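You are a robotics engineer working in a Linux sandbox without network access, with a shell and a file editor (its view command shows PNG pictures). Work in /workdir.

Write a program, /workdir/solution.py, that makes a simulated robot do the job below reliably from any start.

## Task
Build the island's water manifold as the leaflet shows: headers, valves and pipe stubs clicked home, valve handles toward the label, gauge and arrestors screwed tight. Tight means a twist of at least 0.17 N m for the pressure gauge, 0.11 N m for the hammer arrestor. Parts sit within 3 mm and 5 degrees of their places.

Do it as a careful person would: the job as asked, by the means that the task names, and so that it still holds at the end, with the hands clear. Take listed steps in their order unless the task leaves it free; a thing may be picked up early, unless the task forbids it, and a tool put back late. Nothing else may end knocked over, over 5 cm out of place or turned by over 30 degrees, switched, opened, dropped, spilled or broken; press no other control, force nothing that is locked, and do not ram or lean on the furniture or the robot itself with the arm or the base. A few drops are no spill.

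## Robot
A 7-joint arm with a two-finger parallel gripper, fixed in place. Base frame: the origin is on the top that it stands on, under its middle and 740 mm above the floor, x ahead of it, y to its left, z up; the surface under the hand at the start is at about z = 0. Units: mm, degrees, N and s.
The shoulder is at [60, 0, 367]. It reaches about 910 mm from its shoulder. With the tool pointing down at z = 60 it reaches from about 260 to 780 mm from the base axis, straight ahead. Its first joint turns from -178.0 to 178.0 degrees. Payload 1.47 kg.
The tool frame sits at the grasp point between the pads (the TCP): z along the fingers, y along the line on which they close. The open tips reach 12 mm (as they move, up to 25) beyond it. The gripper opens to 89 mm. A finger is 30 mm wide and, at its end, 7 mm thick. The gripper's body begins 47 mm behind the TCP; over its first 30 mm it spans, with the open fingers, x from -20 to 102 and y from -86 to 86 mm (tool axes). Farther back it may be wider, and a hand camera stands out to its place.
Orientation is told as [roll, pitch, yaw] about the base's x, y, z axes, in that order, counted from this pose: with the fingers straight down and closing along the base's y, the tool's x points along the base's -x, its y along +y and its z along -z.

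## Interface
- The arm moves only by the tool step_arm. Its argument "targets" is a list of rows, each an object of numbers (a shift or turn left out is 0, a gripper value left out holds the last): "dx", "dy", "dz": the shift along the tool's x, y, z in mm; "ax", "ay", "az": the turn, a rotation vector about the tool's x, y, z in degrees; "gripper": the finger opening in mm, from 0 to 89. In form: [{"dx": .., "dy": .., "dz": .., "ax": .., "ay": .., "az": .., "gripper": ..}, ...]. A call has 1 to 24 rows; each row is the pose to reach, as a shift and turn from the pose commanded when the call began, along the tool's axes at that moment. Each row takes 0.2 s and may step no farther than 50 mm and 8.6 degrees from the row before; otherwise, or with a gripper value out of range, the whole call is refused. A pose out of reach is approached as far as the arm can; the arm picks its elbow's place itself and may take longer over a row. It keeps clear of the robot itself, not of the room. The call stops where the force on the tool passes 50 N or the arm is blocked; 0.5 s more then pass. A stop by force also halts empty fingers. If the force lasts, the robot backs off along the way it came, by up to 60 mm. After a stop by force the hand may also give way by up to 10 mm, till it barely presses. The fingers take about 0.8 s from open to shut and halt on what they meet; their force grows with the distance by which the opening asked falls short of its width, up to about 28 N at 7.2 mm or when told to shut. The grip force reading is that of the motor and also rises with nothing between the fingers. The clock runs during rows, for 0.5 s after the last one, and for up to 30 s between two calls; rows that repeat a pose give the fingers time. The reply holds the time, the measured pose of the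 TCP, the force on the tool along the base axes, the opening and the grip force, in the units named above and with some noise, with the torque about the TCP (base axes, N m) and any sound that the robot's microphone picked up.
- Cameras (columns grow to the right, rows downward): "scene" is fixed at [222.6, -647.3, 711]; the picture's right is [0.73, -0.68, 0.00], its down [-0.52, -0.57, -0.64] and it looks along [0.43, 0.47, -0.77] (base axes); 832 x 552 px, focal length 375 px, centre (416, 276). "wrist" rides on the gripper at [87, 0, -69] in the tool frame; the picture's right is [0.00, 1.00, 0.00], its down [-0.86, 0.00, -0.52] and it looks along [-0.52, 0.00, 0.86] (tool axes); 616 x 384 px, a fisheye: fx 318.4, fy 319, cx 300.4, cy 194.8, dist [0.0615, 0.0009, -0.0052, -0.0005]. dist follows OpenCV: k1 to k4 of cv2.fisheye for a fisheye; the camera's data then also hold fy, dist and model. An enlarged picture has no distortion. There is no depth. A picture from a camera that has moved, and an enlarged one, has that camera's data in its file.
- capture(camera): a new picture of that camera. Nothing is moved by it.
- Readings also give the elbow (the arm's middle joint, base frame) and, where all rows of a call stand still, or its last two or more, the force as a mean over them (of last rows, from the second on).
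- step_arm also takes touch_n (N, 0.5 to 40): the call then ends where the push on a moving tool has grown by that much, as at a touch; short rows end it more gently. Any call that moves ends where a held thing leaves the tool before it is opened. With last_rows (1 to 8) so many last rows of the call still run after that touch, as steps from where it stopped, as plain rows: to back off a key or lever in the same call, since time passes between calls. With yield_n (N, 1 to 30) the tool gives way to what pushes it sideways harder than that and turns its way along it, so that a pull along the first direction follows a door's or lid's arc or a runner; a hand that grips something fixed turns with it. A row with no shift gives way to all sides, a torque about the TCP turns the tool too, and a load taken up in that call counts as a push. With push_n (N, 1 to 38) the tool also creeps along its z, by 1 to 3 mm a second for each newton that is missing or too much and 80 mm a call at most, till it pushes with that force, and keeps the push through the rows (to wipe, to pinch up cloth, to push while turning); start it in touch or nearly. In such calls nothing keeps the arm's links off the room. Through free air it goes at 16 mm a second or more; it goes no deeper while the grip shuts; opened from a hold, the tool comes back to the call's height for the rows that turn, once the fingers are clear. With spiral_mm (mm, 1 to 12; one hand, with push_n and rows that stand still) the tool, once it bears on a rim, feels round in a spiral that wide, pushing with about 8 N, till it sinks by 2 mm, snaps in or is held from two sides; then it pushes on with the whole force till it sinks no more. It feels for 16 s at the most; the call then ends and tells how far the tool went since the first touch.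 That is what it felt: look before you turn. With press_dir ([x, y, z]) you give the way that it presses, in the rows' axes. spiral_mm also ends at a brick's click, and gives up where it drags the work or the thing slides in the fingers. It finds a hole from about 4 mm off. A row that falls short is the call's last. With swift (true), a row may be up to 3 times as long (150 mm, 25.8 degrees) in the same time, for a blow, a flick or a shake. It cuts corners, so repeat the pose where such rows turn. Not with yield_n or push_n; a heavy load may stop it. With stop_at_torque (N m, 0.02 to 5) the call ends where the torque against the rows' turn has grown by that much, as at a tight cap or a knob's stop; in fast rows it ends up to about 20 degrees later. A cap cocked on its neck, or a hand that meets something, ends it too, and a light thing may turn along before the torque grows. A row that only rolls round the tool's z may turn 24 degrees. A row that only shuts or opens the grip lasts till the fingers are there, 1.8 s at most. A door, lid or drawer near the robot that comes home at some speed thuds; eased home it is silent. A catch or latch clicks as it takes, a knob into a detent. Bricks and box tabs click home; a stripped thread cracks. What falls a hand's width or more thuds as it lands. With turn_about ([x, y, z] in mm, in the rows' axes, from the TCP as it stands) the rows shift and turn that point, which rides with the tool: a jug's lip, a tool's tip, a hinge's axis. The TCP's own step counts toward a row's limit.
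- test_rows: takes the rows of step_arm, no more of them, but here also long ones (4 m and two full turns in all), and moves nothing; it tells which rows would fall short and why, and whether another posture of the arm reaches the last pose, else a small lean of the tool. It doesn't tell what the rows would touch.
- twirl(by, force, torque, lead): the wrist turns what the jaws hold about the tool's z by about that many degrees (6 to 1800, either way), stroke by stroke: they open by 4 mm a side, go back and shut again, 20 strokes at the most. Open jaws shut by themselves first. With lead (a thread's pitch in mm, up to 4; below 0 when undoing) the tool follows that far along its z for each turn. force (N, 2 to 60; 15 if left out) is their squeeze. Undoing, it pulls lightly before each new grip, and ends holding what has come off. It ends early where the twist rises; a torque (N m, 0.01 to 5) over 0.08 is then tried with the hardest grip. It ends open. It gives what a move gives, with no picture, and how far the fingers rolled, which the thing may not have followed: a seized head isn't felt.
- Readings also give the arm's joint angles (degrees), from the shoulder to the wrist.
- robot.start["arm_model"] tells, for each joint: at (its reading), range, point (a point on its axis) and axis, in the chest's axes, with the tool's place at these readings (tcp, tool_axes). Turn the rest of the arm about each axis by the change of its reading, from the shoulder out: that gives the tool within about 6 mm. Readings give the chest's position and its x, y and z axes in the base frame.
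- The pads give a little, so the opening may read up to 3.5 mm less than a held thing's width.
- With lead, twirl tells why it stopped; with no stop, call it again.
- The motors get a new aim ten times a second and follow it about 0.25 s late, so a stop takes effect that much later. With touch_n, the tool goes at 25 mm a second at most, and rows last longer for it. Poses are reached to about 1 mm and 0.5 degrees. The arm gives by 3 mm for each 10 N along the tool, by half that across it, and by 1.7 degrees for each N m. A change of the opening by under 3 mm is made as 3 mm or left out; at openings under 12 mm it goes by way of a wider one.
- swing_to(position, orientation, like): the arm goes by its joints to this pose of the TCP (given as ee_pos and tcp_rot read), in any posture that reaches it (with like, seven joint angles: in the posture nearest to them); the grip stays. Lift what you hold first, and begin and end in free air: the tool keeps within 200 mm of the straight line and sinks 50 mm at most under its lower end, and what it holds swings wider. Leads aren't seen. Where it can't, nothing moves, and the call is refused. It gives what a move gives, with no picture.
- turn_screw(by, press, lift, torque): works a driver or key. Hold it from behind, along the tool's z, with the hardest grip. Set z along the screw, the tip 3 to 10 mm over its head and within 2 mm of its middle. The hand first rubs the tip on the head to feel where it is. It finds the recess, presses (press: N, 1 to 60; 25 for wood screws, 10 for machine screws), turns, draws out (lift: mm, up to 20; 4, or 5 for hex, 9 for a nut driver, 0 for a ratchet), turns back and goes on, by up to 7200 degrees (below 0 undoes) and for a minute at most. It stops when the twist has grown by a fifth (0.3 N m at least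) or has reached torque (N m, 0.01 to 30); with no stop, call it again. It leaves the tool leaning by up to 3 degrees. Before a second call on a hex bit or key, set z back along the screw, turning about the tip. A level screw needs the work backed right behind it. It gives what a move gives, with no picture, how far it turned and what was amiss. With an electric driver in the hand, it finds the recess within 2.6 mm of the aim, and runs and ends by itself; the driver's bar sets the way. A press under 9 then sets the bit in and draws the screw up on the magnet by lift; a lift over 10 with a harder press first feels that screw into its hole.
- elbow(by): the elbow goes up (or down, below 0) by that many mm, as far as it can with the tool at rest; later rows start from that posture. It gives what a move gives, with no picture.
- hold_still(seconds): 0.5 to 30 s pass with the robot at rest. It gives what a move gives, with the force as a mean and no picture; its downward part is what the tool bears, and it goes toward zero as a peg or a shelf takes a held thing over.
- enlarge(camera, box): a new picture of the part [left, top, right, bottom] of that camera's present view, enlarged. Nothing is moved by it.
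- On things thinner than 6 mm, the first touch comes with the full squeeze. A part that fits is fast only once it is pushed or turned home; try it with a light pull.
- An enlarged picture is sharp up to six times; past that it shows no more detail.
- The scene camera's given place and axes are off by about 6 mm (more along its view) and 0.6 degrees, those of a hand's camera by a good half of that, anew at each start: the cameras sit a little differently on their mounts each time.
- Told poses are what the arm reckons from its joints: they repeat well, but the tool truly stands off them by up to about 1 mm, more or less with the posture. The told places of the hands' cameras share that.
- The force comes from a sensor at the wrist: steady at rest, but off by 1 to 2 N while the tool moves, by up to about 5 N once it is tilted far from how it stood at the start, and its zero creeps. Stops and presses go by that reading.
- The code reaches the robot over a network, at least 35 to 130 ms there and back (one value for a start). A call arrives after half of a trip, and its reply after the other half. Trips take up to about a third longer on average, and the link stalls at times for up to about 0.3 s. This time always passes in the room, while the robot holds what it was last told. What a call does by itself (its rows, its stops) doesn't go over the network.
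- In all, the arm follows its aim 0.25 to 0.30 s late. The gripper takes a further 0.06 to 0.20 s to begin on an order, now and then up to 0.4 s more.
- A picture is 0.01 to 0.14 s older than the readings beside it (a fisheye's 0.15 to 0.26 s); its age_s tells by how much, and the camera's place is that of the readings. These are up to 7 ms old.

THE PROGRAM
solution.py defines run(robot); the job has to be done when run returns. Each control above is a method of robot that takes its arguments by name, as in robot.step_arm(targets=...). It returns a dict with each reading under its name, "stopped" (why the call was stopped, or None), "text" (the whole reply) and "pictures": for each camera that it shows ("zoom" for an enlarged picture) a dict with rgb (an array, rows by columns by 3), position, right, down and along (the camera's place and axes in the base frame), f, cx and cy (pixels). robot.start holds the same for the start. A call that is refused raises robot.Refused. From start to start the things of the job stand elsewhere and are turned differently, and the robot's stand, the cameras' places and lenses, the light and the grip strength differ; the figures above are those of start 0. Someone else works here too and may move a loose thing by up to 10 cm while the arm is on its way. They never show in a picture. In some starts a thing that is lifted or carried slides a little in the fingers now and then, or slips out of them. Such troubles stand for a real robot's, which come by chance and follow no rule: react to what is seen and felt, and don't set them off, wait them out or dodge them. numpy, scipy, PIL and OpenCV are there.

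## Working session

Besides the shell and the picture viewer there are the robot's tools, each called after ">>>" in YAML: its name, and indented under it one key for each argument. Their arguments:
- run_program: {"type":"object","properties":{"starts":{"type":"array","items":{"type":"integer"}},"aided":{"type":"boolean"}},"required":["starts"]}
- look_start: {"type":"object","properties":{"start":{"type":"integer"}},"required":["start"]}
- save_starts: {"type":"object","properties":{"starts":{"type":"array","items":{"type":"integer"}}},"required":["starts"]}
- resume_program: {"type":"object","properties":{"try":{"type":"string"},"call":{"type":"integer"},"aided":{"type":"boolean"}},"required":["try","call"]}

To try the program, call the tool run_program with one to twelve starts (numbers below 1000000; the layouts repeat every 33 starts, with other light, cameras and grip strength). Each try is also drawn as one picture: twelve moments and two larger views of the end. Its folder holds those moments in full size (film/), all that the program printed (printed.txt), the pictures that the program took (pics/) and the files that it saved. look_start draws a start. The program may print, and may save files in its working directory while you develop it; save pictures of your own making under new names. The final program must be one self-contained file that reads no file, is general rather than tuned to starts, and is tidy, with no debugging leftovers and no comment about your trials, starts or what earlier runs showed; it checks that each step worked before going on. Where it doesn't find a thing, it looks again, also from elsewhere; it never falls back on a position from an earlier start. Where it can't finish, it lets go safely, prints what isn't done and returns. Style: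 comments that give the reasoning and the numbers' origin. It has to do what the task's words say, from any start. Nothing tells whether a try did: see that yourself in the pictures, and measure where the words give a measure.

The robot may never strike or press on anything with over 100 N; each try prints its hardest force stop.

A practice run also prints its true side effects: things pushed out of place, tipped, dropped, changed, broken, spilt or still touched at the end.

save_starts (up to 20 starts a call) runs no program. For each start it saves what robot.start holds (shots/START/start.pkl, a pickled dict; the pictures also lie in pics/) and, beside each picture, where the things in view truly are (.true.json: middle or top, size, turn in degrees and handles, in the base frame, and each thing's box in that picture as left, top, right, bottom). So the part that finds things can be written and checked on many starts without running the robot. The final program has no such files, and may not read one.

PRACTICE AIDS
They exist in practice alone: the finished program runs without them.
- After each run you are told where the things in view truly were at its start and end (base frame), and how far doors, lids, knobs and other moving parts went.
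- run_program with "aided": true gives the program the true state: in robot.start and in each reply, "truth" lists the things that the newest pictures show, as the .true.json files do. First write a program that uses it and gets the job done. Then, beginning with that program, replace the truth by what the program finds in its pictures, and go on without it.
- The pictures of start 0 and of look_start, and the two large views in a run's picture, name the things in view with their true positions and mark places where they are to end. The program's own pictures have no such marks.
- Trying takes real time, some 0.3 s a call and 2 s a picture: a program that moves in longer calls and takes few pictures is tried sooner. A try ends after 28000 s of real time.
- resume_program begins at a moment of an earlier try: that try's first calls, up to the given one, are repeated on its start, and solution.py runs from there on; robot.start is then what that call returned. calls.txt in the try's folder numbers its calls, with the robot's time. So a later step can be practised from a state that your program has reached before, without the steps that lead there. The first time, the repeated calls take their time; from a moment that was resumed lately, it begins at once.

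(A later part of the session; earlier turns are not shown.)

View /tmp/s.png

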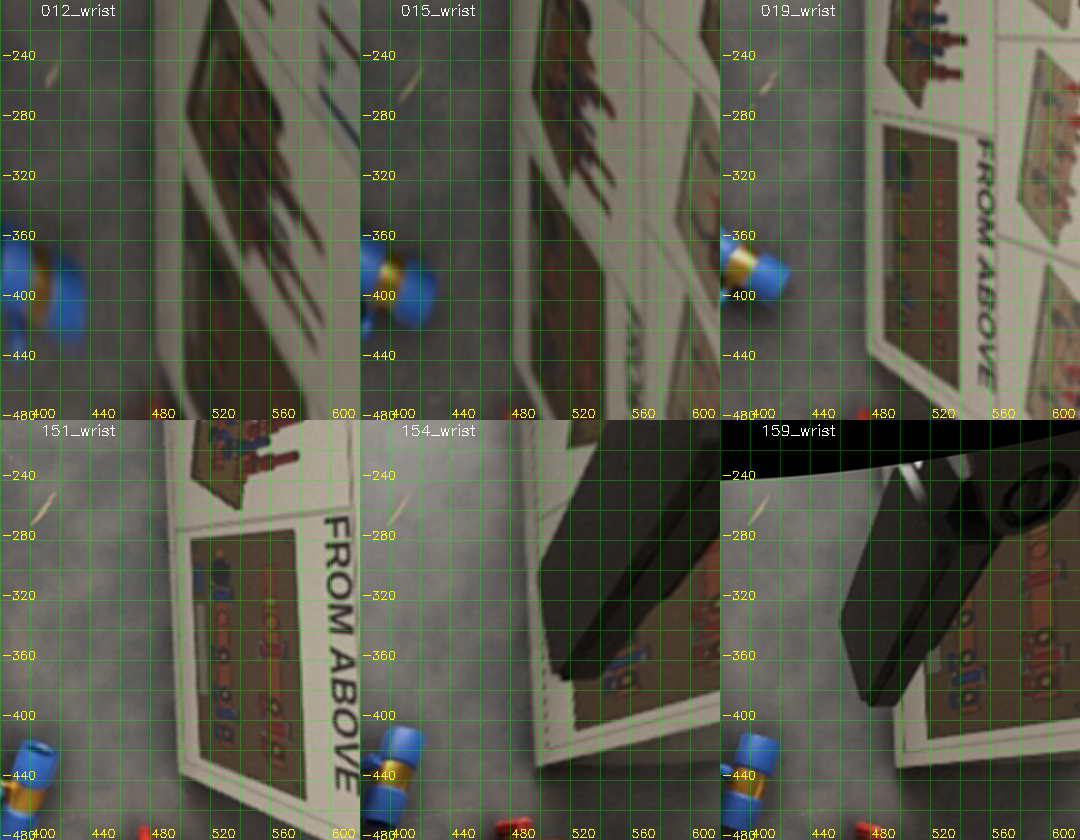

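```bash
cd /workdir; md5sum solution.py dev/final_v4.py; ls RESUME 2>&1
```

```text
319fbc725b80e28d5726a69c2aded87e  solution.py
319fbc725b80e28d5726a69c2aded87e  dev/final_v4.py
ls: cannot access 'RESUME': No such file or directory
```

>>> run_program:
  starts: [503291,587603,669127,748919,832261,917453]
  aided: false

```text
start 503291: the program ran to its end; ended at 1975 s after 1224 calls; force stops 1, the hardest at 50 N; side effects: none; picture: runs/072_start503291/film.png
truly, at the start (base frame, mm): cold header middle [278.0, 105.0, 31.0], turned -2.0 degrees; hot header middle [274.0, 175.0, 31.0], turned 4.0 degrees; hammer arrestor middle [435.0, 311.0, 13.0], turned -78.0 degrees; hammer arrestor middle [366.0, 358.0, 13.0], turned 9.0 degrees; pressure gauge middle [215.0, 352.0, 26.0], turned 104.0 degrees; blue valve middle [103.0, -321.0, 13.0], turned 108.0 degrees; blue valve middle [390.0, -286.0, 13.0], turned 170.0 degrees; blue valve middle [188.0, -429.0, 13.0], turned 20.0 degrees; red valve middle [86.0, -484.0, 13.0], turned 113.0 degrees; red valve middle [389.0, -395.0, 13.0], turned 132.0 degrees; blue pipe stub middle [228.0, -579.0, 48.0], turned -98.0 degrees; blue pipe stub middle [327.0, -593.0, 48.0], turned -98.0 degrees; blue pipe stub middle [426.0, -608.0, 48.0], turned -98.0 degrees; red pipe stub middle [277.0, -586.0, 48.0], turned -98.0 degrees; red pipe stub middle [376.0, -600.0, 48.0], turned -98.0 degrees; pipe holder middle [327.0, -593.0, 15.0], turned -98.0 degrees
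truly, at the end (base frame, mm): cold header middle [215.0, -154.0, 52.0], turned -90.0 degrees; hot header middle [315.0, -190.0, 52.0], turned -90.0 degrees; hammer arrestor middle [315.0, -107.0, 109.0], turned -84.0 degrees; hammer arrestor middle [215.0, -107.0, 109.0], turned -42.0 degrees; pressure gauge middle [215.0, -37.0, 86.0], turned 60.0 degrees; blue valve middle [207.0, -165.0, 93.0], turned -89.0 degrees; blue valve middle [207.0, -285.0, 93.0], turned -90.0 degrees; blue valve middle [207.0, -225.0, 93.0], turned -91.0 degrees; red valve middle [307.0, -285.0, 93.0], turned -89.0 degrees; red valve middle [307.0, -225.0, 93.0], turned -90.0 degrees; blue pipe stub middle [215.0, -285.0, 143.0], turned 2.0 degrees; blue pipe stub middle [215.0, -165.0, 143.0], turned 128.0 degrees; blue pipe stub middle [215.0, -225.0, 143.0], turned 88.0 degrees; red pipe stub middle [315.0, -225.0, 143.0], turned 18.0 degrees; red pipe stub middle [315.0, -285.0, 143.0], turned 129.0 degrees; manifold leaflet middle [560.0, -92.0, 133.0], turned -93.0 degrees
The manifold is built.

start 587603: the program ran to its end; ended at 2022 s after 1318 calls; force stops 0; side effects: none; picture: runs/072_start587603/film.png
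truly, at the start (base frame, mm): cold header middle [372.0, 212.0, 31.0], turned 2.0 degrees; hot header middle [232.0, 285.0, 31.0], turned 2.0 degrees; hammer arrestor middle [468.0, 389.0, 13.0], turned -144.0 degrees; hammer arrestor middle [242.0, 144.0, 12.0], turned 80.0 degrees; pressure gauge middle [196.0, 452.0, 26.0], turned -16.0 degrees; blue valve middle [100.0, -476.0, 13.0], turned -53.0 degrees; blue valve middle [116.0, -285.0, 13.0], turned -100.0 degrees; blue valve middle [409.0, 48.0, 13.0], turned -127.0 degrees; red valve middle [261.0, -554.0, 13.0], turned 26.0 degrees; red valve middle [400.0, -80.0, 13.0], turned -71.0 degrees; blue pipe stub middle [313.0, -423.0, 48.0], turned -56.0 degrees; blue pipe stub middle [396.0, -367.0, 48.0], turned -56.0 degrees; blue pipe stub middle [479.0, -310.0, 48.0], turned -56.0 degrees; red pipe stub middle [355.0, -395.0, 48.0], turned -56.0 degrees; red pipe stub middle [437.0, -338.0, 48.0], turned -56.0 degrees; manifold leaflet middle [578.0, -43.0, 133.0], turned -90.0 degrees
truly, at the end (base frame, mm): cold header middle [215.0, -54.0, 52.0], turned -90.0 degrees; hot header middle [315.0, -90.0, 52.0], turned -90.0 degrees; hammer arrestor middle [215.0, -7.0, 109.0], turned -15.0 degrees; hammer arrestor middle [315.0, -7.0, 109.0], turned 32.0 degrees; pressure gauge middle [215.0, 63.0, 86.0], turned -166.0 degrees; blue valve middle [207.0, -125.0, 93.0], turned -90.0 degrees; blue valve middle [207.0, -65.0, 93.0], turned -90.0 degrees; blue valve middle [207.0, -185.0, 93.0], turned -90.0 degrees; red valve middle [307.0, -185.0, 93.0], turned -90.0 degrees; red valve middle [307.0, -125.0, 93.0], turned -90.0 degrees; blue pipe stub middle [215.0, -65.0, 143.0], turned 64.0 degrees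; blue pipe stub middle [215.0, -185.0, 143.0], turned -161.0 degrees; blue pipe stub middle [215.0, -125.0, 143.0], turned -34.0 degrees; red pipe stub middle [315.0, -125.0, 143.0], turned -99.0 degrees; red pipe stub middle [315.0, -185.0, 143.0], turned -91.0 degrees; manifold leaflet middle [578.0, -43.0, 133.0], turned -90.0 degrees
truly, parts that move: battery charger battery release key turns from 0 (shut) to 12 (open) degrees: -0 at the start, -0 to -0 on the way, -0 at the end
The manifold is built.

start 669127: the program ran to its end; ended at 2413 s after 1470 calls; force stops 1, the hardest at 50 N; side effects: none; picture: runs/072_start669127/film.png
truly, at the start (base frame, mm): cold header middle [266.0, 120.0, 31.0], turned 1.0 degrees; hot header middle [239.0, 204.0, 31.0], turned 1.0 degrees; hammer arrestor middle [403.0, 179.0, 12.0], turned 56.0 degrees; hammer arrestor middle [369.0, 320.0, 12.0], turned 93.0 degrees; pressure gauge middle [166.0, 293.0, 26.0], turned -40.0 degrees; blue valve middle [151.0, -468.0, 13.0], turned 79.0 degrees; blue valve middle [277.0, -640.0, 13.0], turned -16.0 degrees; blue valve middle [-16.0, -449.0, 13.0], turned 10.0 degrees; red valve middle [285.0, -365.0, 13.0], turned -132.0 degrees; red valve middle [372.0, -456.0, 13.0], turned 83.0 degrees; blue pipe stub middle [216.0, -567.0, 48.0], turned -88.0 degrees; blue pipe stub middle [316.0, -563.0, 48.0], turned -88.0 degrees; blue pipe stub middle [416.0, -560.0, 48.0], turned -88.0 degrees; red pipe stub middle [266.0, -565.0, 48.0], turned -88.0 degrees; red pipe stub middle [366.0, -562.0, 48.0], turned -88.0 degrees; pipe holder middle [316.0, -563.0, 15.0], turned -88.0 degrees
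truly, at the end (base frame, mm): cold header middle [215.0, -154.0, 52.0], turned -90.0 degrees; hot header middle [315.0, -190.0, 52.0], turned -90.0 degrees; hammer arrestor middle [215.0, -107.0, 109.0], turned 16.0 degrees; hammer arrestor middle [315.0, -107.0, 109.0], turned 142.0 degrees; pressure gauge middle [215.0, -37.0, 86.0], turned -91.0 degrees; blue valve middle [207.0, -165.0, 93.0], turned -91.0 degrees; blue valve middle [207.0, -285.0, 93.0], turned -90.0 degrees; blue valve middle [207.0, -225.0, 93.0], turned -90.0 degrees; red valve middle [307.0, -225.0, 93.0], turned -88.0 degrees; red valve middle [307.0, -285.0, 93.0], turned -91.0 degrees; blue pipe stub middle [215.0, -225.0, 143.0], turned 60.0 degrees; blue pipe stub middle [216.0, -285.0, 143.0], turned 36.0 degrees; blue pipe stub middle [215.0, -165.0, 143.0], turned 67.0 degrees; red pipe stub middle [315.0, -226.0, 143.0], turned -59.0 degrees; red pipe stub middle [315.0, -285.0, 143.0], turned 17.0 degrees; manifold leaflet middle [508.0, -161.0, 133.0], turned -95.0 degrees
The manifold is built.

start 748919: the program ran to its end; ended at 2151 s after 1333 calls; force stops 0; side effects: none; picture: runs/072_start748919/film.png
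truly, at the start (base frame, mm): cold header middle [287.0, 52.0, 31.0], turned 4.0 degrees; hot header middle [216.0, 347.0, 20.0], turned -168.0 degrees; hammer arrestor middle [191.0, 269.0, 49.0], turned -106.0 degrees; hammer arrestor middle [296.0, 191.0, 13.0], turned -52.0 degrees; pressure gauge middle [469.0, 161.0, 26.0], turned -116.0 degrees; blue valve middle [267.0, -391.0, 13.0], turned 107.0 degrees; blue valve middle [69.0, -585.0, 13.0], turned 61.0 degrees; blue valve middle [509.0, -570.0, 13.0], turned 20.0 degrees; red valve middle [542.0, -466.0, 13.0], turned -81.0 degrees; red valve middle [116.0, -350.0, 13.0], turned -93.0 degrees; blue pipe stub middle [214.0, -566.0, 48.0], turned -104.0 degrees; blue pipe stub middle [311.0, -589.0, 48.0], turned -104.0 degrees; blue pipe stub middle [408.0, -613.0, 48.0], turned -104.0 degrees; red pipe stub middle [262.0, -577.0, 48.0], turned -104.0 degrees; red pipe stub middle [359.0, -601.0, 48.0], turned -104.0 degrees; manifold leaflet middle [570.0, -189.0, 133.0], turned -86.0 degrees
truly, at the end (base frame, mm): cold header middle [215.0, -154.0, 52.0], turned -90.0 degrees; hot header middle [315.0, -190.0, 52.0], turned -90.0 degrees; hammer arrestor middle [215.0, -107.0, 109.0], turned 136.0 degrees; hammer arrestor middle [315.0, -107.0, 109.0], turned 50.0 degrees; pressure gauge middle [215.0, -37.0, 86.0], turned 119.0 degrees; blue valve middle [207.0, -225.0, 93.0], turned -90.0 degrees; blue valve middle [207.0, -285.0, 93.0], turned -89.0 degrees; blue valve middle [207.0, -165.0, 93.0], turned -89.0 degrees; red valve middle [307.0, -285.0, 93.0], turned -89.0 degrees; red valve middle [307.0, -225.0, 93.0], turned -89.0 degrees; blue pipe stub middle [215.0, -165.0, 143.0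], turned 171.0 degrees; blue pipe stub middle [215.0, -225.0, 143.0], turned 134.0 degrees; blue pipe stub middle [215.0, -284.0, 143.0], turned 55.0 degrees; red pipe stub middle [315.0, -224.0, 143.0], turned -170.0 degrees; red pipe stub middle [315.0, -285.0, 143.0], turned 166.0 degrees; manifold leaflet middle [570.0, -189.0, 133.0], turned -86.0 degrees
The manifold is built.

start 832261: the program ran to its end; ended at 2630 s after 967 calls; force stops 0; side effects: none; picture: runs/072_start832261/film.png
truly, at the start (base frame, mm): cold header middle [264.0, 206.0, 31.0], turned 5.0 degrees; hot header middle [281.0, 291.0, 31.0], turned -5.0 degrees; hammer arrestor middle [425.0, 334.0, 13.0], turned -109.0 degrees; hammer arrestor middle [396.0, 95.0, 13.0], turned 77.0 degrees; pressure gauge middle [315.0, 505.0, 26.0], turned -64.0 degrees; blue valve middle [136.0, -546.0, 13.0], turned -15.0 degrees; blue valve middle [350.0, -398.0, 13.0], turned -126.0 degrees; blue valve middle [86.0, -259.0, 13.0], turned 20.0 degrees; red valve middle [419.0, -90.0, 13.0], turned 31.0 degrees; red valve middle [460.0, -393.0, 13.0], turned -175.0 degrees; blue pipe stub middle [220.0, -475.0, 48.0], turned -90.0 degrees; blue pipe stub middle [320.0, -475.0, 48.0], turned -90.0 degrees; blue pipe stub middle [420.0, -475.0, 48.0], turned -90.0 degrees; red pipe stub middle [270.0, -475.0, 48.0], turned -90.0 degrees; red pipe stub middle [370.0, -475.0, 48.0], turned -90.0 degrees; pipe holder middle [320.0, -475.0, 15.0], turned -90.0 degrees
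truly, at the end (base frame, mm): cold header middle [263.0, 206.0, 31.0], turned 7.0 degrees; hot header middle [334.0, 175.0, 51.0], turned -37.0 degrees; hammer arrestor middle [425.0, 334.0, 13.0], turned -109.0 degrees; hammer arrestor middle [388.0, 77.0, 12.0], turned 7.0 degrees; pressure gauge middle [315.0, 505.0, 26.0], turned -64.0 degrees; blue valve middle [136.0, -546.0, 13.0], turned -15.0 degrees; blue valve middle [350.0, -398.0, 13.0], turned -126.0 degrees; blue valve middle [86.0, -259.0, 13.0], turned 20.0 degrees; red valve middle [419.0, -90.0, 13.0], turned 31.0 degrees; red valve middle [460.0, -393.0, 13.0], turned -175.0 degrees; blue pipe stub middle [220.0, -475.0, 48.0], turned -90.0 degrees; blue pipe stub middle [320.0, -475.0, 48.0], turned -90.0 degrees; blue pipe stub middle [420.0, -475.0, 48.0], turned -90.0 degrees; red pipe stub middle [270.0, -475.0, 48.0], turned -90.0 degrees; red pipe stub middle [370.0, -475.0, 48.0], turned -90.0 degrees; manifold leaflet middle [577.0, -112.0, 133.0], turned -90.0 degrees
Not done: one blue header (no blue header can be found).
Not done: one red header (something is no longer where it was).
Not done: one gauge (the work has not come that far).
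Not done: one arrestor (the work has not come that far).
Not done: one arrestor (the work has not come that far).
Not done: one blue valve (the work has not come that far).
Not done: one blue valve (the work has not come that far).
Not done: one blue valve (the work has not come that far).
Not done: one red valve (the work has not come that far).
Not done: one red valve (the work has not come that far).
Not done: one blue stub (the work has not come that far).
Not done: one blue stub (the work has not come that far).
Not done: one blue stub (the work has not come that far).
Not done: one red stub (the work has not come that far).
Not done: one red stub (the work has not come that far).

start 917453: the program ran to its end; ended at 2040 s after 1275 calls; force stops 0; side effects: none; picture: runs/072_start917453/film.png
truly, at the start (base frame, mm): cold header middle [450.0, 31.0, 31.0], turned -179.0 degrees; hot header middle [466.0, 130.0, 20.0], turned -178.0 degrees; hammer arrestor middle [489.0, 189.0, 13.0], turned -51.0 degrees; hammer arrestor middle [310.0, 182.0, 13.0], turned 169.0 degrees; pressure gauge middle [379.0, 286.0, 26.0], turned 172.0 degrees; blue valve middle [246.0, -477.0, 13.0], turned 177.0 degrees; blue valve middle [392.0, -377.0, 13.0], turned 60.0 degrees; blue valve middle [117.0, -650.0, 13.0], turned -51.0 degrees; red valve middle [373.0, -727.0, 13.0], turned -117.0 degrees; red valve middle [475.0, -491.0, 13.0], turned -87.0 degrees; blue pipe stub middle [309.0, -626.0, 48.0], turned -86.0 degrees; blue pipe stub middle [409.0, -619.0, 48.0], turned -86.0 degrees; blue pipe stub middle [509.0, -613.0, 48.0], turned -86.0 degrees; red pipe stub middle [359.0, -623.0, 48.0], turned -86.0 degrees; red pipe stub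 middle [459.0, -616.0, 48.0], turned -86.0 degrees
truly, at the end (base frame, mm): cold header middle [215.0, -204.0, 52.0], turned -90.0 degrees; hot header middle [315.0, -240.0, 52.0], turned -90.0 degrees; hammer arrestor middle [215.0, -157.0, 109.0], turned 74.0 degrees; hammer arrestor middle [315.0, -157.0, 109.0], turned -117.0 degrees; pressure gauge middle [215.0, -87.0, 86.0], turned 152.0 degrees; blue valve middle [207.0, -275.0, 93.0], turned -89.0 degrees; blue valve middle [207.0, -335.0, 93.0], turned -89.0 degrees; blue valve middle [207.0, -215.0, 93.0], turned -90.0 degrees; red valve middle [307.0, -275.0, 93.0], turned -90.0 degrees; red valve middle [307.0, -335.0, 93.0], turned -90.0 degrees; blue pipe stub middle [215.0, -275.0, 143.0], turned 152.0 degrees; blue pipe stub middle [215.0, -335.0, 143.0], turned 153.0 degrees; blue pipe stub middle [215.0, -215.0, 143.0], turned 117.0 degrees; red pipe stub middle [315.0, -335.0, 143.0], turned 177.0 degrees; red pipe stub middle [315.0, -275.0, 143.0], turned 134.0 degrees; manifold leaflet middle [574.0, -220.0, 133.0], turned -90.0 degrees
truly, parts that move: battery charger battery release key turns from 0 (shut) to 12 (open) degrees: -0 at the start, -0 to -0 on the way, -0 at the end
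The manifold is built.
```

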